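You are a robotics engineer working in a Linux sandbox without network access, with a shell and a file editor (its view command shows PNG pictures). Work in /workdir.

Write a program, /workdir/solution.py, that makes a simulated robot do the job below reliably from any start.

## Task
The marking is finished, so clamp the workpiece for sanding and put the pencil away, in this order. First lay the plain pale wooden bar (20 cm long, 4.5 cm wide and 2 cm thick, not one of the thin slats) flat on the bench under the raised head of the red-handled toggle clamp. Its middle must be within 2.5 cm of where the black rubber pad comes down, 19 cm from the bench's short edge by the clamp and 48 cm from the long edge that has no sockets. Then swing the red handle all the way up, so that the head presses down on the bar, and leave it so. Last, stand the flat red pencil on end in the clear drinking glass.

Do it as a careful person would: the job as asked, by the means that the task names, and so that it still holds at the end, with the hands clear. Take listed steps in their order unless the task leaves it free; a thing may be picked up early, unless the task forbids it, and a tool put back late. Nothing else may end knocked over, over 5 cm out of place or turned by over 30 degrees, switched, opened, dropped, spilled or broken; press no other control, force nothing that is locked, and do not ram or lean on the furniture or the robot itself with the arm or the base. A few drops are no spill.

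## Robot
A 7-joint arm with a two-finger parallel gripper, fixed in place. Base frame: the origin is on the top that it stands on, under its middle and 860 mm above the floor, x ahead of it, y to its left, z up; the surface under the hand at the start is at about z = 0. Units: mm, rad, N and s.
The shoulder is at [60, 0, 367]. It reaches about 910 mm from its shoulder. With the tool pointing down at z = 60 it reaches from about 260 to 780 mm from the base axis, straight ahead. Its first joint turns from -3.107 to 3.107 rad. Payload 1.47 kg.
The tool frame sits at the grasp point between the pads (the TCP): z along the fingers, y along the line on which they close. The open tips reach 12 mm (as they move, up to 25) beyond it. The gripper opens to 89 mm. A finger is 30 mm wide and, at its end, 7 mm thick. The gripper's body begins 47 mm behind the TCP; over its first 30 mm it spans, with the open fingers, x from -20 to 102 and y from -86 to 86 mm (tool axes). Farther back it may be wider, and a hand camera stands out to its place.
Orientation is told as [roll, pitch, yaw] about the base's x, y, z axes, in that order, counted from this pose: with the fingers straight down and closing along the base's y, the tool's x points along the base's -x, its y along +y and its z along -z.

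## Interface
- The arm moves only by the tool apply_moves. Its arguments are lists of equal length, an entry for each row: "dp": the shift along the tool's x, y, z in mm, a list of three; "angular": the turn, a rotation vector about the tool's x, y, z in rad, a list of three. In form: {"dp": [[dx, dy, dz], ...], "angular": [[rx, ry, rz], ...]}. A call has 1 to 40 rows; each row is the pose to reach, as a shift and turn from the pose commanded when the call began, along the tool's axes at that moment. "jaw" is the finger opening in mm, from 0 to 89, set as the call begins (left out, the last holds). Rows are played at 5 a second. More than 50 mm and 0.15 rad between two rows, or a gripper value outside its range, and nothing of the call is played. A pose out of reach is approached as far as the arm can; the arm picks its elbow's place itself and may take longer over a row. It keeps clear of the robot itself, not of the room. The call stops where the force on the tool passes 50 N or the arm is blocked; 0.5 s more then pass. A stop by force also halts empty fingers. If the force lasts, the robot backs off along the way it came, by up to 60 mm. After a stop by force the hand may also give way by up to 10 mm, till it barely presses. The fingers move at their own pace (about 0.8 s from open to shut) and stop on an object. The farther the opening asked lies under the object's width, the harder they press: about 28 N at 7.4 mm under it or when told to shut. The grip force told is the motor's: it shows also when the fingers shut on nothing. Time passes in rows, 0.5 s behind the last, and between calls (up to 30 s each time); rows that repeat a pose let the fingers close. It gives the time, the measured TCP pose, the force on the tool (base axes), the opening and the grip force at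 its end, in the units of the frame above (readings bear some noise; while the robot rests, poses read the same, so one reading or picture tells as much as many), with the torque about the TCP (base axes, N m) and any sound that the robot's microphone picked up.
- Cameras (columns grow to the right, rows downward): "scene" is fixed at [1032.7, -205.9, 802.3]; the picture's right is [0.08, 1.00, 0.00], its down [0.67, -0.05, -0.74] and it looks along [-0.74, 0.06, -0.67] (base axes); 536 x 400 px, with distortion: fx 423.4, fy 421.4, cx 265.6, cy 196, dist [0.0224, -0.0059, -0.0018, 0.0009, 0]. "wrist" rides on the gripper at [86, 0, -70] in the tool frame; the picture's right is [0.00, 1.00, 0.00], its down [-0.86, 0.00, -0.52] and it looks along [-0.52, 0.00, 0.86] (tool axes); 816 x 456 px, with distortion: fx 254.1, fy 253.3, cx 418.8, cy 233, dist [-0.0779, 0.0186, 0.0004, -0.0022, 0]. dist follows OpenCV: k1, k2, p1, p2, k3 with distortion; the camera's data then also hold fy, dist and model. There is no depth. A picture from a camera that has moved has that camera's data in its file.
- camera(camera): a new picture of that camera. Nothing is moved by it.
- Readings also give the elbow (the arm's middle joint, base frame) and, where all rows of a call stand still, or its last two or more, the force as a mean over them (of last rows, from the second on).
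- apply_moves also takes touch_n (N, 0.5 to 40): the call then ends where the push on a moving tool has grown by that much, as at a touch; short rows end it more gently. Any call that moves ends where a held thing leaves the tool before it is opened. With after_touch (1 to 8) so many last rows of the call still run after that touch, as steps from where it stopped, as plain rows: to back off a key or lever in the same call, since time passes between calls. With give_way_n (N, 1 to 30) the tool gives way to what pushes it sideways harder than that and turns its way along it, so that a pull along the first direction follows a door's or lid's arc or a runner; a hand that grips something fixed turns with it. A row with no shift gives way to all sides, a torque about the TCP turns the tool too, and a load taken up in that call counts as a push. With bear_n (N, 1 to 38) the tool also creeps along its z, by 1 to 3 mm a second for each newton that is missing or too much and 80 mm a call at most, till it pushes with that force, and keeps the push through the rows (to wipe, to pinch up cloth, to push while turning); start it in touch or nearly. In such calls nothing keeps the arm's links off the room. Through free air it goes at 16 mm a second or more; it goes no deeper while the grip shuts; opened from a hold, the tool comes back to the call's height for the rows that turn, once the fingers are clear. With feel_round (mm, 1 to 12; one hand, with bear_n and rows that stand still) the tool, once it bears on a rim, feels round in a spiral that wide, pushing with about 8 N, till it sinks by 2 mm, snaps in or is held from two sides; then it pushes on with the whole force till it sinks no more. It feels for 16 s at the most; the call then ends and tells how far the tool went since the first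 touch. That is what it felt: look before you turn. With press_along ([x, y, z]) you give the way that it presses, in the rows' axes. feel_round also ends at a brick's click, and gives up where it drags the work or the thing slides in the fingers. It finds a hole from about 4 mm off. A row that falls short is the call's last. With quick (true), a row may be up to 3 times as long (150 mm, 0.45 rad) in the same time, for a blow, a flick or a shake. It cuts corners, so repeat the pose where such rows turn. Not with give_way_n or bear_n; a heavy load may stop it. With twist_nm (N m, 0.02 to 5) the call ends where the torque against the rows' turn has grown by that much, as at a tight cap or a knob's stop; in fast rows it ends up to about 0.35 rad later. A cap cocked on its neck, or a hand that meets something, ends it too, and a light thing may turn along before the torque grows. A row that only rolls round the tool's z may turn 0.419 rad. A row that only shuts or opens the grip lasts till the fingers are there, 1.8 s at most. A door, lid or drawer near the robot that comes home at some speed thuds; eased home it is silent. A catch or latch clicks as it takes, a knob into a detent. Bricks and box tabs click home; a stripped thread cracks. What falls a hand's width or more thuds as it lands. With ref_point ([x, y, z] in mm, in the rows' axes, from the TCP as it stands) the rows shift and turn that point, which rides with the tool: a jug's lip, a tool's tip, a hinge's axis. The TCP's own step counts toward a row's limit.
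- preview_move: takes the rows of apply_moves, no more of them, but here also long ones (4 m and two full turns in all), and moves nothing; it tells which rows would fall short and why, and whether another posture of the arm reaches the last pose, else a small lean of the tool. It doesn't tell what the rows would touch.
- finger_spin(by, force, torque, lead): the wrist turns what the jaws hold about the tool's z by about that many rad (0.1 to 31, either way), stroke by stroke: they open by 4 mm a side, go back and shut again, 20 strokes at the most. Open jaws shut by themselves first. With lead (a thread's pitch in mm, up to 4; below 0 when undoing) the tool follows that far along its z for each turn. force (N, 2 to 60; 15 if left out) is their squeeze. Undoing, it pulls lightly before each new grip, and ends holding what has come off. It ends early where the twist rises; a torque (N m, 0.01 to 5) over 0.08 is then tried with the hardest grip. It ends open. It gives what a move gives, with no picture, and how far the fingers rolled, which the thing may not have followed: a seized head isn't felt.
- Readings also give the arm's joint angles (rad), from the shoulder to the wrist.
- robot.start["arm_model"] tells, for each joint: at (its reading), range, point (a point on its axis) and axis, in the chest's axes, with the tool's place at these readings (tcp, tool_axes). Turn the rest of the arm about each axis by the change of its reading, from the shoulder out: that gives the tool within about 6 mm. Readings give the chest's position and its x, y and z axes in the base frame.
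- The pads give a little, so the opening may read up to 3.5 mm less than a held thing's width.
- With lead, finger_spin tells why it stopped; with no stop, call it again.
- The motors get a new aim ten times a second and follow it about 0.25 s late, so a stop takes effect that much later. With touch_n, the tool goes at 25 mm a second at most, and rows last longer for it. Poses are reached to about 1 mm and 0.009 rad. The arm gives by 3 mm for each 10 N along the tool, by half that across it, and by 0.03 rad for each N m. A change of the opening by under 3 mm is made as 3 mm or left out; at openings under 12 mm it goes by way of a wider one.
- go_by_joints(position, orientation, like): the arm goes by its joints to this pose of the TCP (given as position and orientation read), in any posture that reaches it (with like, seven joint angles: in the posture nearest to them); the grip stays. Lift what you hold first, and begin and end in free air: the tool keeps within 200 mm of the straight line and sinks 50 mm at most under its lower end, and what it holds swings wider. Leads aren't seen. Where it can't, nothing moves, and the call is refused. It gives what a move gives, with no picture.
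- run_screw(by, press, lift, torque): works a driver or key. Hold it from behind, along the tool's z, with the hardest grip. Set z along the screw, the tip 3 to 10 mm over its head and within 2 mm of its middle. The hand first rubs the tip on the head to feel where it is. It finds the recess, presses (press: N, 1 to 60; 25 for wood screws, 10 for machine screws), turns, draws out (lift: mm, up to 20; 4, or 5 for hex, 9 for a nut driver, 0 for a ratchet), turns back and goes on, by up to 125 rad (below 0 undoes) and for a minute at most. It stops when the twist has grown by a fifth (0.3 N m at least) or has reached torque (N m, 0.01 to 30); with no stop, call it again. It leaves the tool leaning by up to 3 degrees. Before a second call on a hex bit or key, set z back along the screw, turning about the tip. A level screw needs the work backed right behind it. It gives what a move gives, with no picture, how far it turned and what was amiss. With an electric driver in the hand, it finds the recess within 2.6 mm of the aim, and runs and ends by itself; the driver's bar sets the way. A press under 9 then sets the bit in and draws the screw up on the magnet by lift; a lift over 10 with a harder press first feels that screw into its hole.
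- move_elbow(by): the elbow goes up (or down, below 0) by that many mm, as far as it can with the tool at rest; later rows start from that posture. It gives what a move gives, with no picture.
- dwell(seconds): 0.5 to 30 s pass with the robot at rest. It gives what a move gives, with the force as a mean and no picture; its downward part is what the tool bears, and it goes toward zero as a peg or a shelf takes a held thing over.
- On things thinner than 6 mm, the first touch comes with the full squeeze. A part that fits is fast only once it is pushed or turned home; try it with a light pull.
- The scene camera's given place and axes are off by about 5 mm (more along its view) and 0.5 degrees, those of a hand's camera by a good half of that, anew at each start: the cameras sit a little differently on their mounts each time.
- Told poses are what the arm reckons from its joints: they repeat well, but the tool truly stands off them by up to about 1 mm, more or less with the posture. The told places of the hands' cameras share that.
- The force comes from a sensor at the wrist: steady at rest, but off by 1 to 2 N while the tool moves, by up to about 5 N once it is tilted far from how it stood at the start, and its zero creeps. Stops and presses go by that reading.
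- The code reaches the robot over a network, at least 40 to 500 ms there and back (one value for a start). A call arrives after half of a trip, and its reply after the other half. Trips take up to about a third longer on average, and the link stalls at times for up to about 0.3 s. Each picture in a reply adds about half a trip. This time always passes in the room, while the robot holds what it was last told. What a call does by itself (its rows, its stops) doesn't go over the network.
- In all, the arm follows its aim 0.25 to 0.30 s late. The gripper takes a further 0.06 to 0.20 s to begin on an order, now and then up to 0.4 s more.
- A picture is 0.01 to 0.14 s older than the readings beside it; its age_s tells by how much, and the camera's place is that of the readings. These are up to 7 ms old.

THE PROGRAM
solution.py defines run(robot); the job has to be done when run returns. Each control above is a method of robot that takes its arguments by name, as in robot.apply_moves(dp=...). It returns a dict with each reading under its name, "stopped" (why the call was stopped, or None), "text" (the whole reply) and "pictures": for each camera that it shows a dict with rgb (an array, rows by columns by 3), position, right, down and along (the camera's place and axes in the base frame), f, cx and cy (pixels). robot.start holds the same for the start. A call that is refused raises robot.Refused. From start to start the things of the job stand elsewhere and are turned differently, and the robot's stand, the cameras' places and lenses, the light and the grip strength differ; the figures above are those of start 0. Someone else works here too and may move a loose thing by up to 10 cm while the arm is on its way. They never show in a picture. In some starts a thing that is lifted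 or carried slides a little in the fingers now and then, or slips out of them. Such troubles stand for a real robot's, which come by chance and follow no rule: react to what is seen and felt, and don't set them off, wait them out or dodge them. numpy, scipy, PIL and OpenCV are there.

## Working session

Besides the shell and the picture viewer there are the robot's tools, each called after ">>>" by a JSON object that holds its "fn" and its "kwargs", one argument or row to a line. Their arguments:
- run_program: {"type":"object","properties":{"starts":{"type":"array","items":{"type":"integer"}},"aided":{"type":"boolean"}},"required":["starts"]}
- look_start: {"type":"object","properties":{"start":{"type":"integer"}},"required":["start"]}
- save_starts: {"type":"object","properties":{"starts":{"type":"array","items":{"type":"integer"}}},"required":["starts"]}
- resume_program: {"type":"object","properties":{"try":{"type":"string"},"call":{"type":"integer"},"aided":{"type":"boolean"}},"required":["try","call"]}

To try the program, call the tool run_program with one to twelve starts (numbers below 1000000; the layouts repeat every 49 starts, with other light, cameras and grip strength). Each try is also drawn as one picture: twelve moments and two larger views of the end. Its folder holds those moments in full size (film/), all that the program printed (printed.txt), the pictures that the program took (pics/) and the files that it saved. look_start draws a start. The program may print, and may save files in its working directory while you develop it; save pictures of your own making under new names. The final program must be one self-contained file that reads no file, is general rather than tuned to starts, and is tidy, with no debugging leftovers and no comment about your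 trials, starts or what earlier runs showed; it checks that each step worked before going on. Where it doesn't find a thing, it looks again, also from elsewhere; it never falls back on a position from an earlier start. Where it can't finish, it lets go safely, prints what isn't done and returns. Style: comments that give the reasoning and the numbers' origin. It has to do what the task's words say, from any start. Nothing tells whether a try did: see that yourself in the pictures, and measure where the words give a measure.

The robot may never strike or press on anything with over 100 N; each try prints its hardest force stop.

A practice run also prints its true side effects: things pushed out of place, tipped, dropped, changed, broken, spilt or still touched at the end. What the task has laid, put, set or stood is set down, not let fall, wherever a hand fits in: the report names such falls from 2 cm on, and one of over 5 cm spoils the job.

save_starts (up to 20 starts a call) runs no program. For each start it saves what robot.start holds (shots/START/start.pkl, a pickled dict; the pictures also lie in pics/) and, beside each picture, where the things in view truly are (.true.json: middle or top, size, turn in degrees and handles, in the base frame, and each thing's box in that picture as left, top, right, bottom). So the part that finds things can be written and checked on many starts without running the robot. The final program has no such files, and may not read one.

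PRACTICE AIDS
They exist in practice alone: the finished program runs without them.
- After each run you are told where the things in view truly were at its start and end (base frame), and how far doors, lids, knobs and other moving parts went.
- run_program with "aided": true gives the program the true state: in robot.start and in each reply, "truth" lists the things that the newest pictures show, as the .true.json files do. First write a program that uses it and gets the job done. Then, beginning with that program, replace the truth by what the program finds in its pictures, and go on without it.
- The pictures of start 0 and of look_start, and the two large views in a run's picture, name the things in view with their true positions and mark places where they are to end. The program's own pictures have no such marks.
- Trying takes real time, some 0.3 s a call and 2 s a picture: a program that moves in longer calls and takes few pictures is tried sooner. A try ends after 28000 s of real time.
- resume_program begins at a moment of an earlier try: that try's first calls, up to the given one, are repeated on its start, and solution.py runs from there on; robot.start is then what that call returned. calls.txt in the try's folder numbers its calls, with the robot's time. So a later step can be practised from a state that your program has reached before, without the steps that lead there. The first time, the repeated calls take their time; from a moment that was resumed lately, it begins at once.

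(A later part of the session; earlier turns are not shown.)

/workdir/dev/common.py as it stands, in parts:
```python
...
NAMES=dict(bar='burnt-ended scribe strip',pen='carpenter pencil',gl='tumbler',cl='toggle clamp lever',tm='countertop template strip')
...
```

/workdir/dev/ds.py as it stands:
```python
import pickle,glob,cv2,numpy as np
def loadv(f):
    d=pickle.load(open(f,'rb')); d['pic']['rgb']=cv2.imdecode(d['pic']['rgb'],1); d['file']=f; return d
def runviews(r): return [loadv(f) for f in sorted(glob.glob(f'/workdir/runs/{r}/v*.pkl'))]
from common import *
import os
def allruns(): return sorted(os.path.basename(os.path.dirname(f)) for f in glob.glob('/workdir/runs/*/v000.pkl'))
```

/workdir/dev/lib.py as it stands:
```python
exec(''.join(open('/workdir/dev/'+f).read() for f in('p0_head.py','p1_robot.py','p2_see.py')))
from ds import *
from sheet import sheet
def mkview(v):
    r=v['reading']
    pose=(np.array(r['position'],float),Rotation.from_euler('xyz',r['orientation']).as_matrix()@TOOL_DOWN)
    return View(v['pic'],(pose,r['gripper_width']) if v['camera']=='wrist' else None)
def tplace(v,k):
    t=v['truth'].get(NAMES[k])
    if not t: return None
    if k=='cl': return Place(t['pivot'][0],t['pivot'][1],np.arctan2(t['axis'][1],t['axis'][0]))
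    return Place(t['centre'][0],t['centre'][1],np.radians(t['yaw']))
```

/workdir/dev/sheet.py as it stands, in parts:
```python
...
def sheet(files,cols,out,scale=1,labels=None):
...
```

```bash
cd /workdir/dev; sed -n 1,300p p3_job.py
```

```text
# ------------------------------------------------------------------------------------- the job

# Openings leave about 10 mm a side: three times what the hand camera's place may be off by.
BAR_OPENING, PENCIL_OPENING, HANDLE_OPENING = 66.0, 34.0, 50.0
RIM_GAP = 5.0  # how far the pencil is left to tip onto the rim: just over the cameras' error
WIDTHS = {"bar": BAR_WIDTH, "pencil": PENCIL_WIDTH}
CAMERA_IN_TOOL = np.array([86.0, 0.0, -70.0])
FINDERS = {"bar": find_bar, "pencil": find_pencil, "glass": find_glass}

# A grip on a lying thing: the tool's yaw over the thing's, how far from its middle the finger's
# lowest part is (toward the camera's side), and the tool's lean. At the edge of the arm's reach
# the fingers may also come down askew, by twist, and turn the thing square as they shut.
Grip = namedtuple("Grip", "flip offset lean twist", defaults=[0.0])


def squared(place, grip):
    """Where a thing lies once the fingers have shut on it."""
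    along = place.yaw + grip.flip
    x, y, _ = middle(place) + grip.offset * (heading(along) - heading(along + grip.twist))
    return Place(x, y, place.yaw + grip.twist)


def opening_for(width, grip):
    """An opening with 10 mm to spare on each side, also where the 30 mm wide fingers stand askew."""
    return min(89.0, (width + 20 + 24 * abs(np.sin(grip.twist))) / np.cos(grip.twist))


def grip_pose(place, grip, opening, height):
    """The pose for a grip, with the lowest finger corner at this height."""
    yaw = place.yaw + grip.flip
    axes = tool_axes(yaw, grip.lean)
    lowest = axes @ (-FINGER_HALF_WIDTH * np.sign(grip.lean), 0, tip_reach(opening))
    return middle(place) + grip.offset * heading(yaw) + height * UP - lowest, axes


def approach_path(place, grip, opening):
    """Down to a grip from 110 mm up, where the camera has the whole thing in view."""
    return [grip_pose(squared(place, grip), grip, opening, height) for height in (110, 75, 40, 20, 0)]


def carry_path(start, grip, route, height):
    """Poses that carry the bar level, this high over the bench, along a route of places."""
    places = [start]
    for place in route:
        count = int(max(apart(places[-1], place) / 35, abs(place.yaw - places[-1].yaw) / 0.25)) + 1
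        places += [Place(*p) for p in np.linspace(places[-1], place, count + 1)[1:]]
    return [grip_pose(place, grip, BAR_WIDTH, 1 + height) for place in places]


def in_tool(pose, points):
    return (points - pose[0]) @ pose[1]


def bar_balls(place, pose):
    """Tool-frame balls that fill the bar, which lies at place when the tool is at pose."""
    radius = BAR_HEIGHT / 2
    x, y = BAR_LENGTH / 2 - radius, BAR_WIDTH / 2 - radius
    ends = [in_tool(pose, to_base(place, [(-x, side, radius), (x, side, radius)])) for side in (-y, y)]
    return np.concatenate([rod_balls(start, end, radius, 11) for start, end in ends])


def pencil_balls(end, direction):
    """Tool-frame balls that fill a held pencil; its point may be at the free end."""
    return rod_balls(end - PENCIL_RED * direction, end + (PENCIL_POINT - 5) * direction, 5.0, 10)


def pencil_as_gripped(grip):
    """The free end of the pencil's red part and its direction, in the tool's frame."""
    pose = grip_pose(Place(0.0, 0.0, -grip.flip), grip, PENCIL_WIDTH, 1.0)
    return in_tool(pose, np.array([PENCIL_RED / 2, 0, PENCIL_HEIGHT / 2])), pose[1][0]


class Job:
    def __init__(self, robot):
        self.robot = robot
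        self.arm = Arm(robot)
        self.clamp = None
        self.handle = HANDLE_DOWN
        self.places = dict.fromkeys(FINDERS)
        self.felt = []          # blocks for things that a finger met though no picture told of them
        self.in_hand = None     # the held pencil's free end and direction, in the tool's frame
        self.pencil_stands = False
        self.surveys = 0

    # ---- what is known

    def blocks(self, *without):
        """All that the arm has to keep clear of, but for the named things."""
        if self.clamp is None:
            # Till the bench is known, stay above the tallest tool on it (220 mm).
            return STAND + [box(Place(0, 0, 0), (-2000, -2000, 0), (2000, 2000, 230))]
        bar, pencil, glass = (self.places[name] for name in ("bar", "pencil", "glass"))
        things = {"head": head_blocks(self.clamp, self.handle),
                  "handle": handle_blocks(self.clamp, self.handle)}
        if bar:
            things["bar"] = [Block(bar, BAR_LENGTH / 2, BAR_WIDTH / 2, 0.0, BAR_HEIGHT, 0.0)]
        if pencil:
            things["pencil"] = [Block(pencil, PENCIL_RED / 2 + 5, PENCIL_WIDTH / 2, 0.0, PENCIL_HEIGHT, 0.0)]
        if glass:
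            top = GLASS_FLOOR + PENCIL_RED + PENCIL_POINT if self.pencil_stands else GLASS_HEIGHT
            things["glass"] = [cylinder(glass.x, glass.y, GLASS_RADIUS + 1, top)]
        loose = [block for name, some in things.items() if name not in without for block in some]
        return STAND + [box(self.clamp, *corners) for corners in FITTINGS] + self.felt + loose

    def bar_in_place(self):
        # The task allows 25 mm. Half of that is asked for at first, so that a second measurement,
        # once the clamp is shut, doesn't contradict the first.
        bar, allowed = self.places["bar"], 21.0 if self.clamp_is_shut() else 12.0
        return bool(bar) and np.linalg.norm(to_local(self.clamp, middle(bar)) - PAD_SPOT) < allowed

    def clamp_is_shut(self):
        # The lever snaps home from about 12 degrees short of its stop, so it can't rest nearer.
        return self.handle > HANDLE_UP - np.radians(7)

    def undone(self):
        done = {"laying the bar under the clamp": self.clamp is not None and self.bar_in_place(),
                "shutting the clamp": self.clamp_is_shut(),
                "standing the pencil in the glass": self.pencil_stands}
        return [name for name, is_done in done.items() if not is_done]

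    # ---- looking

    def look(self, camera="wrist"):
        return View(self.robot.camera(camera=camera)["pictures"][camera], camera, self.arm)

    def track(self, name, views):
        """Look for a thing round its last place; someone may have moved it by 10 cm."""
        last = self.places[name]
        place = last and FINDERS[name](views, last, 130.0)
        if place:
            # Both ends are alike to a finder: keep the sense that the plans were made for.
            self.places[name] = place._replace(yaw=last.yaw + wrap(place.yaw - last.yaw, np.pi))
        return bool(place)

    def survey(self):
        """Pictures of all the bench in reach, from high up; each round looks from other places."""
        swing, radius = [(0.0, 400), (0.35, 470), (-0.35, 340)][self.surveys % 3]
        self.surveys += 1
        bearings = swing + np.array([-1.0, 0.0, 1.0])
        if self.arm.pose[0][1] > 0:
            bearings = bearings[::-1]
        views = []
        for bearing in bearings:
            # With the tool leaning by 30 degrees, the hand camera looks straight down.
            position = self.arm.model.shoulder * (1, 1, 0) + radius * heading(bearing) + 380 * UP
            pose = (position, tool_axes(bearing, np.radians(30)))
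            try:
                self.arm.begin([Option(0.0, [pose], None)], self.blocks())
            except Retry:
                continue
            views.append(self.look())
            if bearing == bearings[0]:
                views.append(self.look("scene"))
        views.append(self.look("scene"))
        self.clamp = self.clamp or find_clamp(views)
        if self.clamp:
            centre = Place(*to_base(self.clamp, (330, -180, 0))[:2], self.clamp.yaw)
            for name, finder in FINDERS.items():
                if not (name == "pencil" and (self.in_hand or self.pencil_stands)):
                    self.places[name] = finder(views, centre, 540.0)
        return views

    def look_down_on(self, point, height, unlike=None):
        """A picture from about straight above a point; with unlike, at another yaw than that."""
        blocks, options = self.blocks(), []
        outward = heading(np.arctan2(*(point - self.arm.model.shoulder)[1::-1]))
        for yaw, lean, out, higher in itertools.product(np.arange(12) * np.pi / 6, (15, 30), (0, 70), (0, 60)):
            axes = tool_axes(yaw, np.radians(lean))
            eye = point * (1, 1, 0) + out * outward + (height + higher) * UP
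            path = [(eye - axes @ CAMERA_IN_TOOL, axes)]
            cost = out / 70 + higher / 60 + path_crowding(path, self.arm.opening, blocks, self.arm.load)
            if unlike is not None:
                cost += 1.5 * max(0.0, np.cos(yaw - unlike) + 0.3)
            options.append(Option(cost, path, yaw))
        yaw = self.arm.begin(options, blocks).choice
        return self.look(), yaw

    def locate(self, name):
        """Make sure of a thing's place from close by; search the bench if it isn't there."""
        for searches_left in (2, 1, 0):
            if self.places[name]:
                view, _ = self.look_down_on(middle(self.places[name]), 330)
                if self.track(name, [view]):
                    return
            if searches_left:
                self.survey()
        self.places[name] = None
        raise Retry(f"the {name} isn't seen")

    def check_glass(self):
        """The glass is the one loose thing that is tall enough to be knocked over in passing."""
        self.track("glass", [self.look("scene"), self.look()])

    def inspect_clamp(self):
        """See how the lever stands and where the bar lies."""
        view, _ = self.look_down_on(to_base(self.clamp, (0, -30, 0)), 320)
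        angle = handle_angle([view], self.clamp)
        if angle is None:
            raise Retry("the clamp's lever isn't seen")
        self.handle = angle
        if not self.track("bar", [view]):
            self.locate("bar")

    def find_things(self):
        """Find the clamp, and measure it from two sides so that the camera's offset evens out."""
        self.arm.set_jaw(89)
        self.survey()
        if self.clamp is None:
            raise Retry("the clamp isn't seen")
        try:
            first, yaw = self.look_down_on(middle(self.clamp), 300)
            second, _ = self.look_down_on(middle(self.clamp), 300, unlike=yaw)
            self.clamp = fit_clamp([first, second], self.clamp)
        except Retry:
            self.clamp = None
            raise
        if self.clamp is None:
            raise Retry("what looked like the clamp is none")
        self.handle = handle_angle([first, second], self.clamp) or self.handle

    # ---- handling

    def back_off(self, *without):
        """Draw the hand up or back into free air, whichever way is clearer."""
        pose, blocks = self.arm.pose, self.blocks(*without)
        inward = -heading(np.arctan2(*(pose[0] - self.arm.model.shoulder)[1::-1]))
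        ways = []
        for direction in (UP, -pose[1][:, 2], UP - pose[1][:, 2], UP + 0.4 * inward, UP - 0.4 * inward):
            path = between(pose, shifted(pose, 110 * direction / np.linalg.norm(direction)), 8)
            hand = np.r_[palm_balls(self.arm.opening), finger_balls(self.arm.opening)]
            gaps = clearance(placed(hand, *map(np.array, zip(*path))), blocks)
            ways.append((float(np.minimum(gaps, 25).sum()) + 10 * direction[2] / np.linalg.norm(direction), path))
        for _, path in sorted(ways, key=lambda way: -way[0]):
            if path[-1][0][2] > pose[0][2] and self.arm.reaches(path):
                self.arm.move(path[-1], step=15.0)
                return

    def pick(self, name, options):
        """Grip a lying thing by the best of the options, looking again on the way down."""
        planned, width = self.places[name], WIDTHS[name]
        option = self.arm.begin(options, self.blocks())
        grip = option.choice[0]
        opening = opening_for(width, grip)
        self.arm.set_jaw(opening)
        # The second look is from just above the thing, so that a late shove is still noticed.
        for height in (110, 45):
            self.arm.must_move(grip_pose(squared(self.places[name], grip), grip, opening, height), step=15.0)
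            if not self.track(name, [self.look()]):
                raise Retry(f"the {name} isn't where it was")
            if apart(self.places[name], planned) > 12 or abs(self.places[name].yaw - planned.yaw) > 0.12:
                raise Retry(f"the {name} isn't where it was")
        place = squared(self.places[name], grip)
        self.arm.must_move(grip_pose(place, grip, opening, 28), step=10.0)
        # Feel for the bench, or for a slat that lies close beside the thing.
        contact = grip_pose(place, grip, opening, 0)[0][2]
        self.arm.feel_down(contact - 3, 3.0)
        landed = self.arm.pose[0][2] - contact
        if landed > {"bar": 9.0, "pencil": 3.0}[name]:
            x, y, _ = grip_pose(place, grip._replace(lean=0.0), opening, 0)[0]
            self.felt.append(Block(Place(x, y, place.yaw), 5.0, opening / 2 + 7, 0.0, landed, 0.0))
            raise Retry(f"a finger met something beside the {name}")
        # The tips come forward as they shut; leave them 1 mm of air on top of that.
        rise = tip_drop(width, grip.lean) - tip_drop(opening, grip.lean) + 1.0
        self.arm.move(shifted(self.arm.pose, rise * UP))
        self.arm.set_jaw(0)
        if abs(self.arm.opening - width) > 4:
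            self.arm.set_jaw(opening)
            raise Retry(f"the fingers didn't close on the {name}")
        self.places[name] = place
        return option

    def holds(self, width):
        return abs(self.arm.opening - width) < 5

    def put_down(self):
        """Set what the hand holds on whatever is under it, and let go."""
        if self.arm.load is not None and self.arm.opening > 4:
            lowest = over_bench(placed(self.arm.load, *self.arm.pose))
            try:
                self.arm.feel_down(self.arm.pose[0][2] - lowest - 10, 4.0)
            except Retry:
                pass
        self.arm.set_jaw(min(89.0, max(self.arm.opening + 20, PENCIL_OPENING)))
        self.arm.load = self.in_hand = None

    # ---- the bar

    def bar_options(self, grips, spots, entries):
        """Grips on the bar, each with its best ways to lie crosswise at one of the spots.

        Spots, and the entries from which they are come to, are (u, v) in the clamp's frame."""
        lying, options = self.places["bar"], []
        blocks, firm = self.blocks("bar"), self.blocks("bar", "pencil")
        crosswise = lying.yaw + wrap(self.clamp.yaw - lying.yaw, np.pi)
        for flip, (offset, lean, twist), spot, half_turns in itertools.product((0.0, np.pi), grips, spots, (0, 1, -1)):
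            grip = Grip(flip, offset, np.radians(lean), np.radians(twist))
            bar, opening = squared(lying, grip), opening_for(BAR_WIDTH, grip)
            goal = Place(*to_base(self.clamp, (*spot, 0))[:2], crosswise + half_turns * np.pi)
            down = approach_path(lying, grip, opening)
            load = bar_balls(bar, grip_pose(bar, grip, BAR_WIDTH, 1))
```

```bash
cd /workdir/dev; sed -n 300,600p p3_job.py
```

```text
            load = bar_balls(bar, grip_pose(bar, grip, BAR_WIDTH, 1))
            laid = grip_pose(goal, grip, BAR_WIDTH, 1)
            # A finger may land on the pencil, which only makes the grip shallower.
            cost = (path_crowding(down, opening, firm) + min(path_crowding(down, opening, blocks), 2.0)
                    + path_crowding([laid, backed(laid, 40)], BAR_OPENING, firm)
                    + path_crowding([laid], BAR_WIDTH, blocks, load)
                    + abs(lean) / 25 + abs(offset) / 15 + abs(twist) / 5 + 0.5 * abs(goal.yaw - bar.yaw))
            if not np.isfinite(cost):
                continue
            routes = []
            for u, v in entries:
                entry = Place(*to_base(self.clamp, (spot[0] + u, spot[1] + v, 0))[:2], goal.yaw)
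                halfway = (np.array(bar) + entry) / 2
                detours = halfway + 130 * heading(self.clamp.yaw + np.arange(4) * np.pi / 2)
                routes += [[entry]] + [[Place(*detour), entry] for detour in detours]
            # Low is safe: should the bar slip, it hardly falls. Over the glass is the last resort.
            ways = []
            for height, dislike in ((18, 0.0), (30, 0.3), (125, 4.0)):
                if ways and min(way.cost for way in ways) < cost + dislike + 0.8:
                    break
                for route in routes:
                    path = carry_path(bar, grip, route, height) + carry_path(route[-1], grip, [goal], min(height, 30))
                    length = sum(apart(a, b) for a, b in zip([bar] + route, route + [goal]))
                    crowded = path_crowding(path[1:], BAR_WIDTH, blocks, load)
                    ways.append(Option(cost + dislike + length / 400 + crowded, down + path + [laid], (grip, path)))
            options += sorted(ways, key=lambda way: way.cost)[:6]
        return options

    def bar_to_clamp(self):
        """The head comes down on the bar's middle, so the hand takes it near an end. And the raised
        head hangs over the spot, so the bar comes in level: from the front, a corner or lengthwise."""
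        return self.bar_options(((60, 0, 0), (70, 0, 0), (48, -12, 0), (60, -12, 0), (-80, 42, 0)),
                                [PAD_SPOT[:2]], ((0, -55), (50, -40), (-50, -40), (125, -5), (-125, -5)))

    def bar_to_open_bench(self):
        """Any grip will do to bring the bar to a spot where it can be taken anew."""
        here = to_local(self.clamp, middle(self.places["bar"]))[:2]
        spots = [spot for spot in ((150, -100), (200, -200), (300, -120), (60, -250), (320, -300))
                 if np.linalg.norm(here - spot) > 60]
        grips = [*itertools.product((0, -35, 35, -70, 70, -88), (0, 25), [0]),
                 *itertools.product((0, -60), [40], (-22, 22))]
        options = self.bar_options(grips, spots, [(0, 0)])
        pad = to_base(self.clamp, PAD_SPOT)
        return [o._replace(cost=o.cost + np.linalg.norm(o.path[-1][0] - pad) / 100) for o in options]

    def lay_bar(self):
        self.locate("bar")
        self.check_glass()
        if self.bar_in_place():
            return
        try:
            grip, path = self.pick("bar", self.bar_to_clamp()).choice
        except NoWay:
            grip, path = self.pick("bar", self.bar_to_open_bench()).choice
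        gripped, expected = self.arm.pose, grip_pose(self.places["bar"], grip, BAR_WIDTH, 1)
        self.arm.load = bar_balls(self.places["bar"], gripped)
        higher = (gripped[0][2] - expected[0][2]) * UP
        path = [shifted(pose, higher) for pose in path]
        try:
            self.arm.must_move((np.r_[gripped[0][:2], path[0][0][2]], gripped[1]), step=6.0)
            # Anything that the bar brushes ends the move.
            self.arm.must_move(*path[1:], step=20.0, touch_n=8.0)
            if not self.holds(BAR_WIDTH):
                raise Retry("the bar has slipped")
        finally:
            x, y, _ = placed(self.arm.load, *self.arm.pose)[:, :3].mean(0)
            self.places["bar"] = Place(x, y, np.arctan2(*self.arm.pose[1][1::-1, 0]))
            self.put_down()
        self.back_off("bar")

    # ---- the clamp

    def swing_options(self):
        """Grips on the red handle, each with its arc up round the pivot.

        The closing line keeps its place on the handle (rolled round it by `roll`). The hand may
        turn about that line as the handle rises, since the pads let it."""
        frame = turn(UP, self.clamp.yaw)
        blocks = self.blocks("head", "handle")
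        angles = np.linspace(self.handle, HANDLE_UP, int((HANDLE_UP - self.handle) / 0.06) + 2)
        options = []
        for radius, roll, steep, lag, flip in itertools.product(
                (100, 80), np.radians((0, -20, 20, -38, 38)), np.radians((-15, 10, 35, 55)),
                np.radians((0, 20, 40, 55)), (1, -1)):
            path = []
            for angle in angles:
                # steep: how far the fingers point down along the handle instead of square to it
                pitch = steep + lag * (angle - HANDLE_DOWN) / (HANDLE_UP - HANDLE_DOWN)
                axes = frame @ turn((1, 0, 0), angle) @ turn((0, 1, 0), roll) @ turn((1, 0, 0), -pitch) \
                    @ tool_axes(flip * np.pi / 2)
                # The handle lies 8 mm beyond the TCP, which is 17 mm in from the tips.
                path.append((to_base(self.clamp, lever_point(angle, radius)) - 8 * axes[:, 2], axes))
            way_in, way_out = [backed(path[0], d) for d in (80, 40)], [backed(path[-1], d) for d in (40, 80)]
            cost = (1.5 * abs(roll) + 0.8 * lag + 0.4 * abs(steep) + (100 - radius) / 60
                    + path_crowding(way_in + path[::3] + way_out, HANDLE_OPENING, blocks)
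                    + path_crowding(way_in + path[:1], HANDLE_OPENING, head_blocks(self.clamp, self.handle))
                    + path_crowding(path[-1:] + way_out, HANDLE_OPENING, head_blocks(self.clamp, HANDLE_UP)))
            options.append(Option(cost, way_in + path[::3] + path[-1:] + way_out, path))
        return options

    def shut_clamp(self):
        self.inspect_clamp()
        if not self.bar_in_place() or self.clamp_is_shut():
            return
        self.arm.set_jaw(HANDLE_OPENING)
        arc = self.arm.begin(self.swing_options(), self.blocks()).choice
        try:
            self.arm.must_move(backed(arc[0], 40), step=15.0)
            self.arm.must_move(arc[0], step=5.0, touch_n=6.0)
            self.arm.set_jaw(0)
            if not 10 < self.arm.opening < 30:
                raise Retry("the fingers didn't close on the handle")
            self.arm.move(*arc[1:])
            self.handle = HANDLE_UP
        finally:
            self.arm.set_jaw(HANDLE_OPENING)
            self.arm.move(backed(self.arm.pose, 80), step=15.0)
        self.inspect_clamp()

    def open_clamp(self):
        """Take back a clamping that missed the bar's middle.

        The toggle holds harder than the pads' friction, so shut fingers push the handle over."""
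        blocks, options = self.blocks("head", "handle"), []
        for yaw, lean in itertools.product(np.arange(8) * np.pi / 4, np.radians((0, 25, 45))):
            axes = tool_axes(self.clamp.yaw + yaw, lean)
            # 22 mm are half the handle, half a finger and a little air at the handle's lower stop.
            arc = [(to_base(self.clamp, lever_point(angle, 100, 22)) - tip_reach(0) * axes[:, 2], axes)
                   for angle in np.linspace(self.handle + 0.15, HANDLE_DOWN, 20)]
            way_in, way_out = [backed(arc[0], 70), arc[0]], backed(arc[-1], 70)
            cost = (lean + 0.5 * abs(np.sin(yaw)) + path_crowding(way_in, 0.0, self.blocks())
                    + path_crowding(arc[::4] + [arc[-1], way_out], 0.0, blocks))
            options.append(Option(cost, way_in + arc[4::5] + [way_out], arc))
        self.arm.set_jaw(0)
        arc = self.arm.begin(options, self.blocks()).choice
        self.arm.must_move(arc[0], step=8.0, touch_n=6.0)
        self.arm.move(*arc[1:])
        self.handle = HANDLE_DOWN
        self.arm.move(backed(self.arm.pose, 70), step=15.0)
        self.arm.set_jaw(HANDLE_OPENING)
        self.inspect_clamp()

    # ---- the pencil

    def standing_pose(self, in_hand, stance, height, gap=17.0):
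        """The pose that has the red part's free end at this height in the glass.

        The stance is the hand's yaw and the pencil's lean away from the hand. Standing on the
        floor, the pencil would be this gap short of the rim on that side."""
        (end, direction), (yaw, lean) = in_hand, stance
        axes = tool_axes(yaw, np.arctan2(direction[2], direction[0]) + lean - np.pi / 2)
        foot = GLASS_MOUTH - PENCIL_HEIGHT / 2 - gap - (GLASS_HEIGHT - GLASS_FLOOR) * np.tan(lean)
        return middle(self.places["glass"]) - foot * heading(yaw) + height * UP - axes @ end, axes

    def standing_options(self, in_hand):
        """The pencil leans by 5 degrees like the glass's wall, or by more if the arm needs that."""
        glass, options = self.places["glass"], []
        rim = [cylinder(*(middle(glass) + GLASS_RADIUS * way)[:2], 1.0, GLASS_HEIGHT)
               for way in heading(np.arange(16) * np.pi / 8)]
        blocks = self.blocks("glass", "pencil") + rim
        for yaw, (lean, dislike) in itertools.product(np.arange(24) * np.pi / 12, ((5, 0.0), (20, 4.0))):
            stance = (yaw, np.radians(lean))
            path = [self.standing_pose(in_hand, stance, height) for height in (135, 95, 55)]
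            path += [self.standing_pose(in_hand, stance, GLASS_FLOOR, RIM_GAP)]
            path += [backed(path[-1], 35), backed(path[-1], 70)]
            options.append(Option(dislike + path_crowding(path, PENCIL_OPENING, blocks), path, stance))
        return options

    def pencil_options(self):
        """Grips near either end with a leaning tool, so that it needn't lie level over the glass."""
        pencil, blocks, options = self.places["pencil"], self.blocks("pencil"), []
        for lean in (15, 25, 35, 45, 55):
            in_hand = pencil_as_gripped(Grip(0.0, -48.0, np.radians(lean)))
            standing = self.arm.rank(self.standing_options(in_hand), blocks)
            twists = (0, -25, 25, -50, 50) if lean >= 35 else (0,)
            for flip, offset, twist in itertools.product((0.0, np.pi), (-48.0, -38.0), twists):
                grip = Grip(flip, offset, np.radians(lean), np.radians(twist))
                opening = opening_for(PENCIL_WIDTH, grip)
                path = approach_path(pencil, grip, opening)
                swept = [to_base(squared(pencil, grip._replace(twist=part * grip.twist)), [(-70, 0, 4), (70, 0, 4)])
                         for part in (0.3, 0.6, 1.0)]
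                swept = np.concatenate([rod_balls(*ends, 7.0, 8) for ends in swept])
                cost = (path_crowding(path, opening, blocks) + abs(lean - 30) / 20 + (offset + 48) / 10
                        + (standing[0][0].cost if standing else np.inf))
                if twist:
                    cost += 2 + abs(twist) / 15 + float(crowding(clearance(swept, blocks)))
                options.append(Option(cost, path, (grip,)))
        return options

    def check_pencil_in_hand(self, view):
        """It may have slid or turned between the pads."""
        seen = pencil_in_hand(view, *self.in_hand) if self.holds(PENCIL_WIDTH) else None
        if seen is None:
            raise Retry("the pencil isn't in the hand as it should be")
        self.in_hand = seen
        self.arm.load = pencil_balls(*seen)

    def take_pencil(self):
        self.locate("glass")
        self.locate("pencil")
        grip, = self.pick("pencil", self.pencil_options()).choice
        self.in_hand = pencil_as_gripped(grip)
        self.arm.load = pencil_balls(*self.in_hand)
        self.arm.must_move(shifted(self.arm.pose, 20 * UP), step=5.0)
        self.check_pencil_in_hand(self.look())
        self.arm.must_move(shifted(self.arm.pose, 90 * UP), step=15.0)
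        self.places["pencil"] = None

    def stand_pencil(self):
        planned = self.places["glass"]
        if planned is None:
            return self.locate("glass")
        stance = self.arm.begin(self.standing_options(self.in_hand), self.blocks()).choice
        # Aim, look, and aim again till the free end hangs over the glass's mouth.
        for _ in range(4):
            view = self.look()
            self.check_pencil_in_hand(view)
            if not self.track("glass", [view]):
                return self.locate("glass")
            if apart(self.places["glass"], planned) > 25:
                return None
            aim = self.standing_pose(self.in_hand, stance, 125)
            miss = np.linalg.norm((aim[0] - self.arm.pose[0])[:2])
            self.arm.must_move(aim, step=10.0)
            if miss < 4:
                break
        # Slowly, and only as far as a first touch, which would be on the rim if the aim is off.
        inside = self.standing_pose(self.in_hand, stance, GLASS_FLOOR + 25)
        if self.arm.feel_down(inside[0][2], 3.0) and self.arm.pose[0][2] > inside[0][2] + 15:
            self.arm.must_move(aim, step=10.0)
            raise Retry("the pencil met something above the glass's floor")
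        # Glass is slippery: only close to the wall does the pencil stay steep once it is let go.
        self.arm.move(self.standing_pose(self.in_hand, stance, GLASS_FLOOR + 25, RIM_GAP), step=2.0, touch_n=2.5)
        self.arm.feel_down(inside[0][2] - 40, 3.0)
        self.arm.set_jaw(PENCIL_OPENING)
        self.arm.load = self.in_hand = None
        self.arm.move(backed(self.arm.pose, 70), step=8.0)
        self.pencil_stands = True
        self.inspect_glass()

    def inspect_glass(self):
        views = [self.look()]
        views.append(self.look_down_on(middle(self.places["glass"]), 400)[0])
        self.track("glass", views)
        self.pencil_stands = pencil_in_glass(views, self.places["glass"])

    # ---- the order of things

    def next_step(self):
        if self.clamp is None:
            return self.find_things
        if not self.bar_in_place():
            return self.open_clamp if self.handle > HANDLE_DOWN + np.radians(10) else self.lay_bar
        if not self.clamp_is_shut():
            return self.shut_clamp
        if not self.pencil_stands:
            return self.stand_pencil if self.in_hand else self.take_pencil
        return None

    def recover(self):
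        """After a mishap: note what has left the hand, and get into free air."""
        if self.in_hand and not self.holds(PENCIL_WIDTH):
            self.arm.load = self.in_hand = None
            self.arm.set_jaw(PENCIL_OPENING)
        if self.clamp and self.arm.pose[0][2] < 130:
            self.back_off("bar", "pencil")

    def work(self):
        attempts = {}
        while (step := self.next_step()):
            attempts[step] = attempts.get(step, 0) + 1
            if attempts[step] > 8:
                raise GiveUp(f"{step.__name__} didn't succeed in 8 attempts")
            try:
                step()
            except (Retry, self.robot.Refused) as trouble:
                print(f"{step.__name__}: {trouble}")
                self.recover()


def run(robot):
    job = Job(robot)
    try:
        job.work()
    except GiveUp as trouble:
        print(f"Giving up: {trouble}")
        if job.arm.load is not None:
            job.put_down()
            job.back_off()
    print("Not done: " + ", ".join(job.undone()) if job.undone() else "The job is done.")
```

```bash
cd /workdir/dev; cat common.py sheet.py; OMP_NUM_THREADS=1 python3 - <<'E'
from lib import *
print(allruns())
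V=runviews(allruns()[8])
for i,v in enumerate(V): print(i,v['camera'],v['stack'],v['seen'][:0],len(v['seen']))
print(V[0]['truth'].keys())
print(V[-1]['truth'][NAMES['pen']])
E
```

```text
import json,pickle,glob,numpy as np,os
NAMES=dict(bar='burnt-ended scribe strip',pen='carpenter pencil',gl='tumbler',cl='toggle clamp lever',tm='countertop template strip')
def truth(s):
    T={}
    for c in ('scene','wrist'):
        for t in json.load(open(f'/workdir/shots/{s}/pics/000_{c}.true.json'))['things']: T[t['name']]=t
    return T
def start(s): return pickle.load(open(f'/workdir/shots/{s}/start.pkl','rb'))
def starts(): return sorted(int(x) for x in os.listdir('/workdir/shots'))
def frame(T):
    c=T[NAMES['cl']]; a=np.array(c['axis'][:2]); a/=np.linalg.norm(a)
    R=np.array([a,[-a[1],a[0]]]); return np.array(c['pivot'][:2]),R,np.degrees(np.arctan2(a[1],a[0]))
import cv2
class Cam:
    def __init__(s,p):
        s.rgb=p.get('rgb'); s.o=np.array(p['position'],float); M=np.array([p['right'],p['down'],p['along']],float)
        U,_,V=np.linalg.svd(M); s.M=U@V
        s.K=np.array([[p['f'],0,p['cx']],[0,p['fy'],p['cy']],[0,0,1.]]); s.d=np.array(p['dist'],float)
    def proj(s,P):
        q=(np.asarray(P,float)-s.o)@s.M.T; z=np.maximum(q[...,2],1e-3); x=q[...,0]/z;y=q[...,1]/z; r=np.minimum(x*x+y*y,9); k1,k2,p1,p2,k3=s.d
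        g=1+r*(k1+r*(k2+r*k3))
        return np.stack([(x*g+2*p1*x*y+p2*(r+2*x*x))*s.K[0,0]+s.K[0,2],(y*g+p1*(r+2*y*y)+2*p2*x*y)*s.K[1,1]+s.K[1,2]],-1)
    def ray(s,px):
        n=cv2.undistortPointsIter(np.array(px,float).reshape(-1,1,2),s.K,s.d,None,None,(3,50,1e-9)).reshape(-1,2)
        r=np.c_[n,np.ones(len(n))]@s.M; return r/np.linalg.norm(r,axis=1)[:,None]
    def onz(s,px,z):
        r=s.ray(px); return s.o+r*((z-s.o[2])/r[:,2])[:,None]
    def plane(s,o,a,b,ra,rb,res):
        A,B=np.meshgrid(np.arange(*ra,res),np.arange(*rb,res)[::-1]); P=np.array(o)+A[...,None]*np.array(a)+B[...,None]*np.array(b)
        m=s.proj(P).astype(np.float32); return cv2.remap(np.ascontiguousarray(s.rgb[...,::-1]),m,None,cv2.INTER_CUBIC)
def grid(im,ra,rb,res,st):
    im=im.copy(); ov=im.copy()
    for a in range(int(np.ceil(ra[0]/st))*st,ra[1],st):
        x=int(round((a-ra[0])/res)); cv2.line(ov,(x,0),(x,im.shape[0]),(255,255,0),1); cv2.putText(im,str(a),(x,im.shape[0]-4),0,.35,(255,255,255),1); cv2.putText(ov,str(a),(x,im.shape[0]-4),0,.35,(255,255,255),1)
    for b in range(int(np.ceil(rb[0]/st))*st,rb[1],st):
        y=im.shape[0]-1-int(round((b-rb[0])/res)); cv2.line(ov,(0,y),(im.shape[1],y),(255,255,0),1); cv2.putText(im,str(b),(0,y),0,.35,(255,255,255),1); cv2.putText(ov,str(b),(0,y),0,.35,(255,255,255),1)
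    return cv2.addWeighted(im,.65,ov,.35,0)
def tri(obs):
    A=np.zeros((3,3));b=np.zeros(3)
    for o,r in obs: P=np.eye(3)-np.outer(r,r);A+=P;b+=P@o
    x=np.linalg.solve(A,b); return x,[np.linalg.norm(np.cross(x-o,r)) for o,r in obs]
def loadpic(path):
    p=json.load(open(path[:-4]+'.json')); p['rgb']=cv2.imread(path)[...,::-1].copy(); return p
def F3(s):
    o,R,y=frame(truth(s)); return np.r_[o,0],np.array([[*R[0],0],[*R[1],0],[0,0,1]]).T
import sys,cv2,numpy as np
def sheet(files,cols,out,scale=1,labels=None):
    ims=[cv2.imread(f) if isinstance(f,str) else f for f in files]
    ims=[cv2.resize(i,None,fx=scale,fy=scale,interpolation=cv2.INTER_AREA if scale<1 else cv2.INTER_CUBIC) for i in ims]
    h=max(i.shape[0] for i in ims);w=max(i.shape[1] for i in ims)
    rows=(len(ims)+cols-1)//cols
    S=np.zeros((rows*h,cols*w,3),np.uint8)
    for k,i in enumerate(ims):
        i=i.copy()
        if labels: cv2.putText(i,str(labels[k]),(4,18),0,0.6,(0,255,255),2)
        S[k//cols*h:k//cols*h+i.shape[0],k%cols*w:k%cols*w+i.shape[1]]=i
    cv2.imwrite(out,S)
['006_start0', '006_start2', '007_start1', '007_start14', '007_start15', '007_start22', '007_start25', '007_start8', '008_start1', '008_start18', '008_start19', '008_start24', '008_start28', '008_start3', '008_start32', '008_start4', '008_start6', '008_start7', '011_start18', '012_start18']
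0 wrist find_things/survey/look [] 5
1 scene find_things/survey/look [] 5
2 wrist find_things/survey/look [] 13
3 wrist find_things/survey/look [] 16
4 scene find_things/survey/look [] 16
5 wrist find_things/look_down_on/look [] 13
6 wrist find_things/look_down_on/look [] 11
7 wrist lay_bar/locate/look_down_on/look [] 6
8 scene lay_bar/check_glass/look [] 6
9 wrist lay_bar/check_glass/look [] 6
10 wrist lay_bar/pick/look [] 10
11 wrist lay_bar/pick/look [] 9
12 wrist lay_bar/inspect_clamp/look_down_on/look [] 11
13 wrist shut_clamp/swing_handle/inspect_clamp/look_down_on/look [] 10
14 wrist take_pencil/locate/look_down_on/look [] 6
15 wrist take_pencil/locate/look_down_on/look [] 5
16 wrist take_pencil/pick/look [] 5
17 wrist take_pencil/pick/look [] 5
18 wrist take_pencil/locate/look_down_on/look [] 7
19 wrist take_pencil/locate/look_down_on/look [] 4
20 wrist take_pencil/pick/look [] 5
21 wrist take_pencil/pick/look [] 5
22 wrist take_pencil/look [] 5
23 wrist stand_pencil/look [] 7
24 wrist stand_pencil/inspect_glass/look [] 7
25 wrist stand_pencil/inspect_glass/look_down_on/look [] 7
dict_keys(['burnt-ended scribe strip', 'toggle clamp lever', 'carpenter pencil', 'tumbler', 'countertop template strip'])
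{'name': 'carpenter pencil', 'centre': [299.0, 255.0, 83.0], 'size': [145.0, 14.0, 7.0], 'yaw': -131.0, 'tilt': 77, 'foot_top_z': [12.0, 155.0]}
```

View /workdir/start0/pics/000_scene.png

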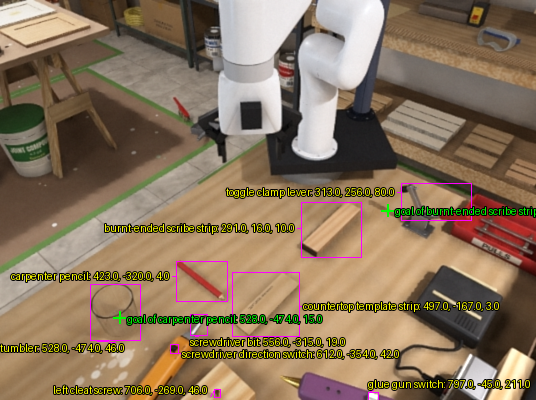

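```bash
cd /workdir/dev; OMP_NUM_THREADS=1 python3 - <<'E'
from lib import *
V=runviews('008_start1')
idx=[0,2,3,4,22,23,24,25]
sheet([V[i]['pic']['rgb'][...,::-1] for i in idx],2,'a.png',0.9,idx)
E
```

```text
(no output)
```

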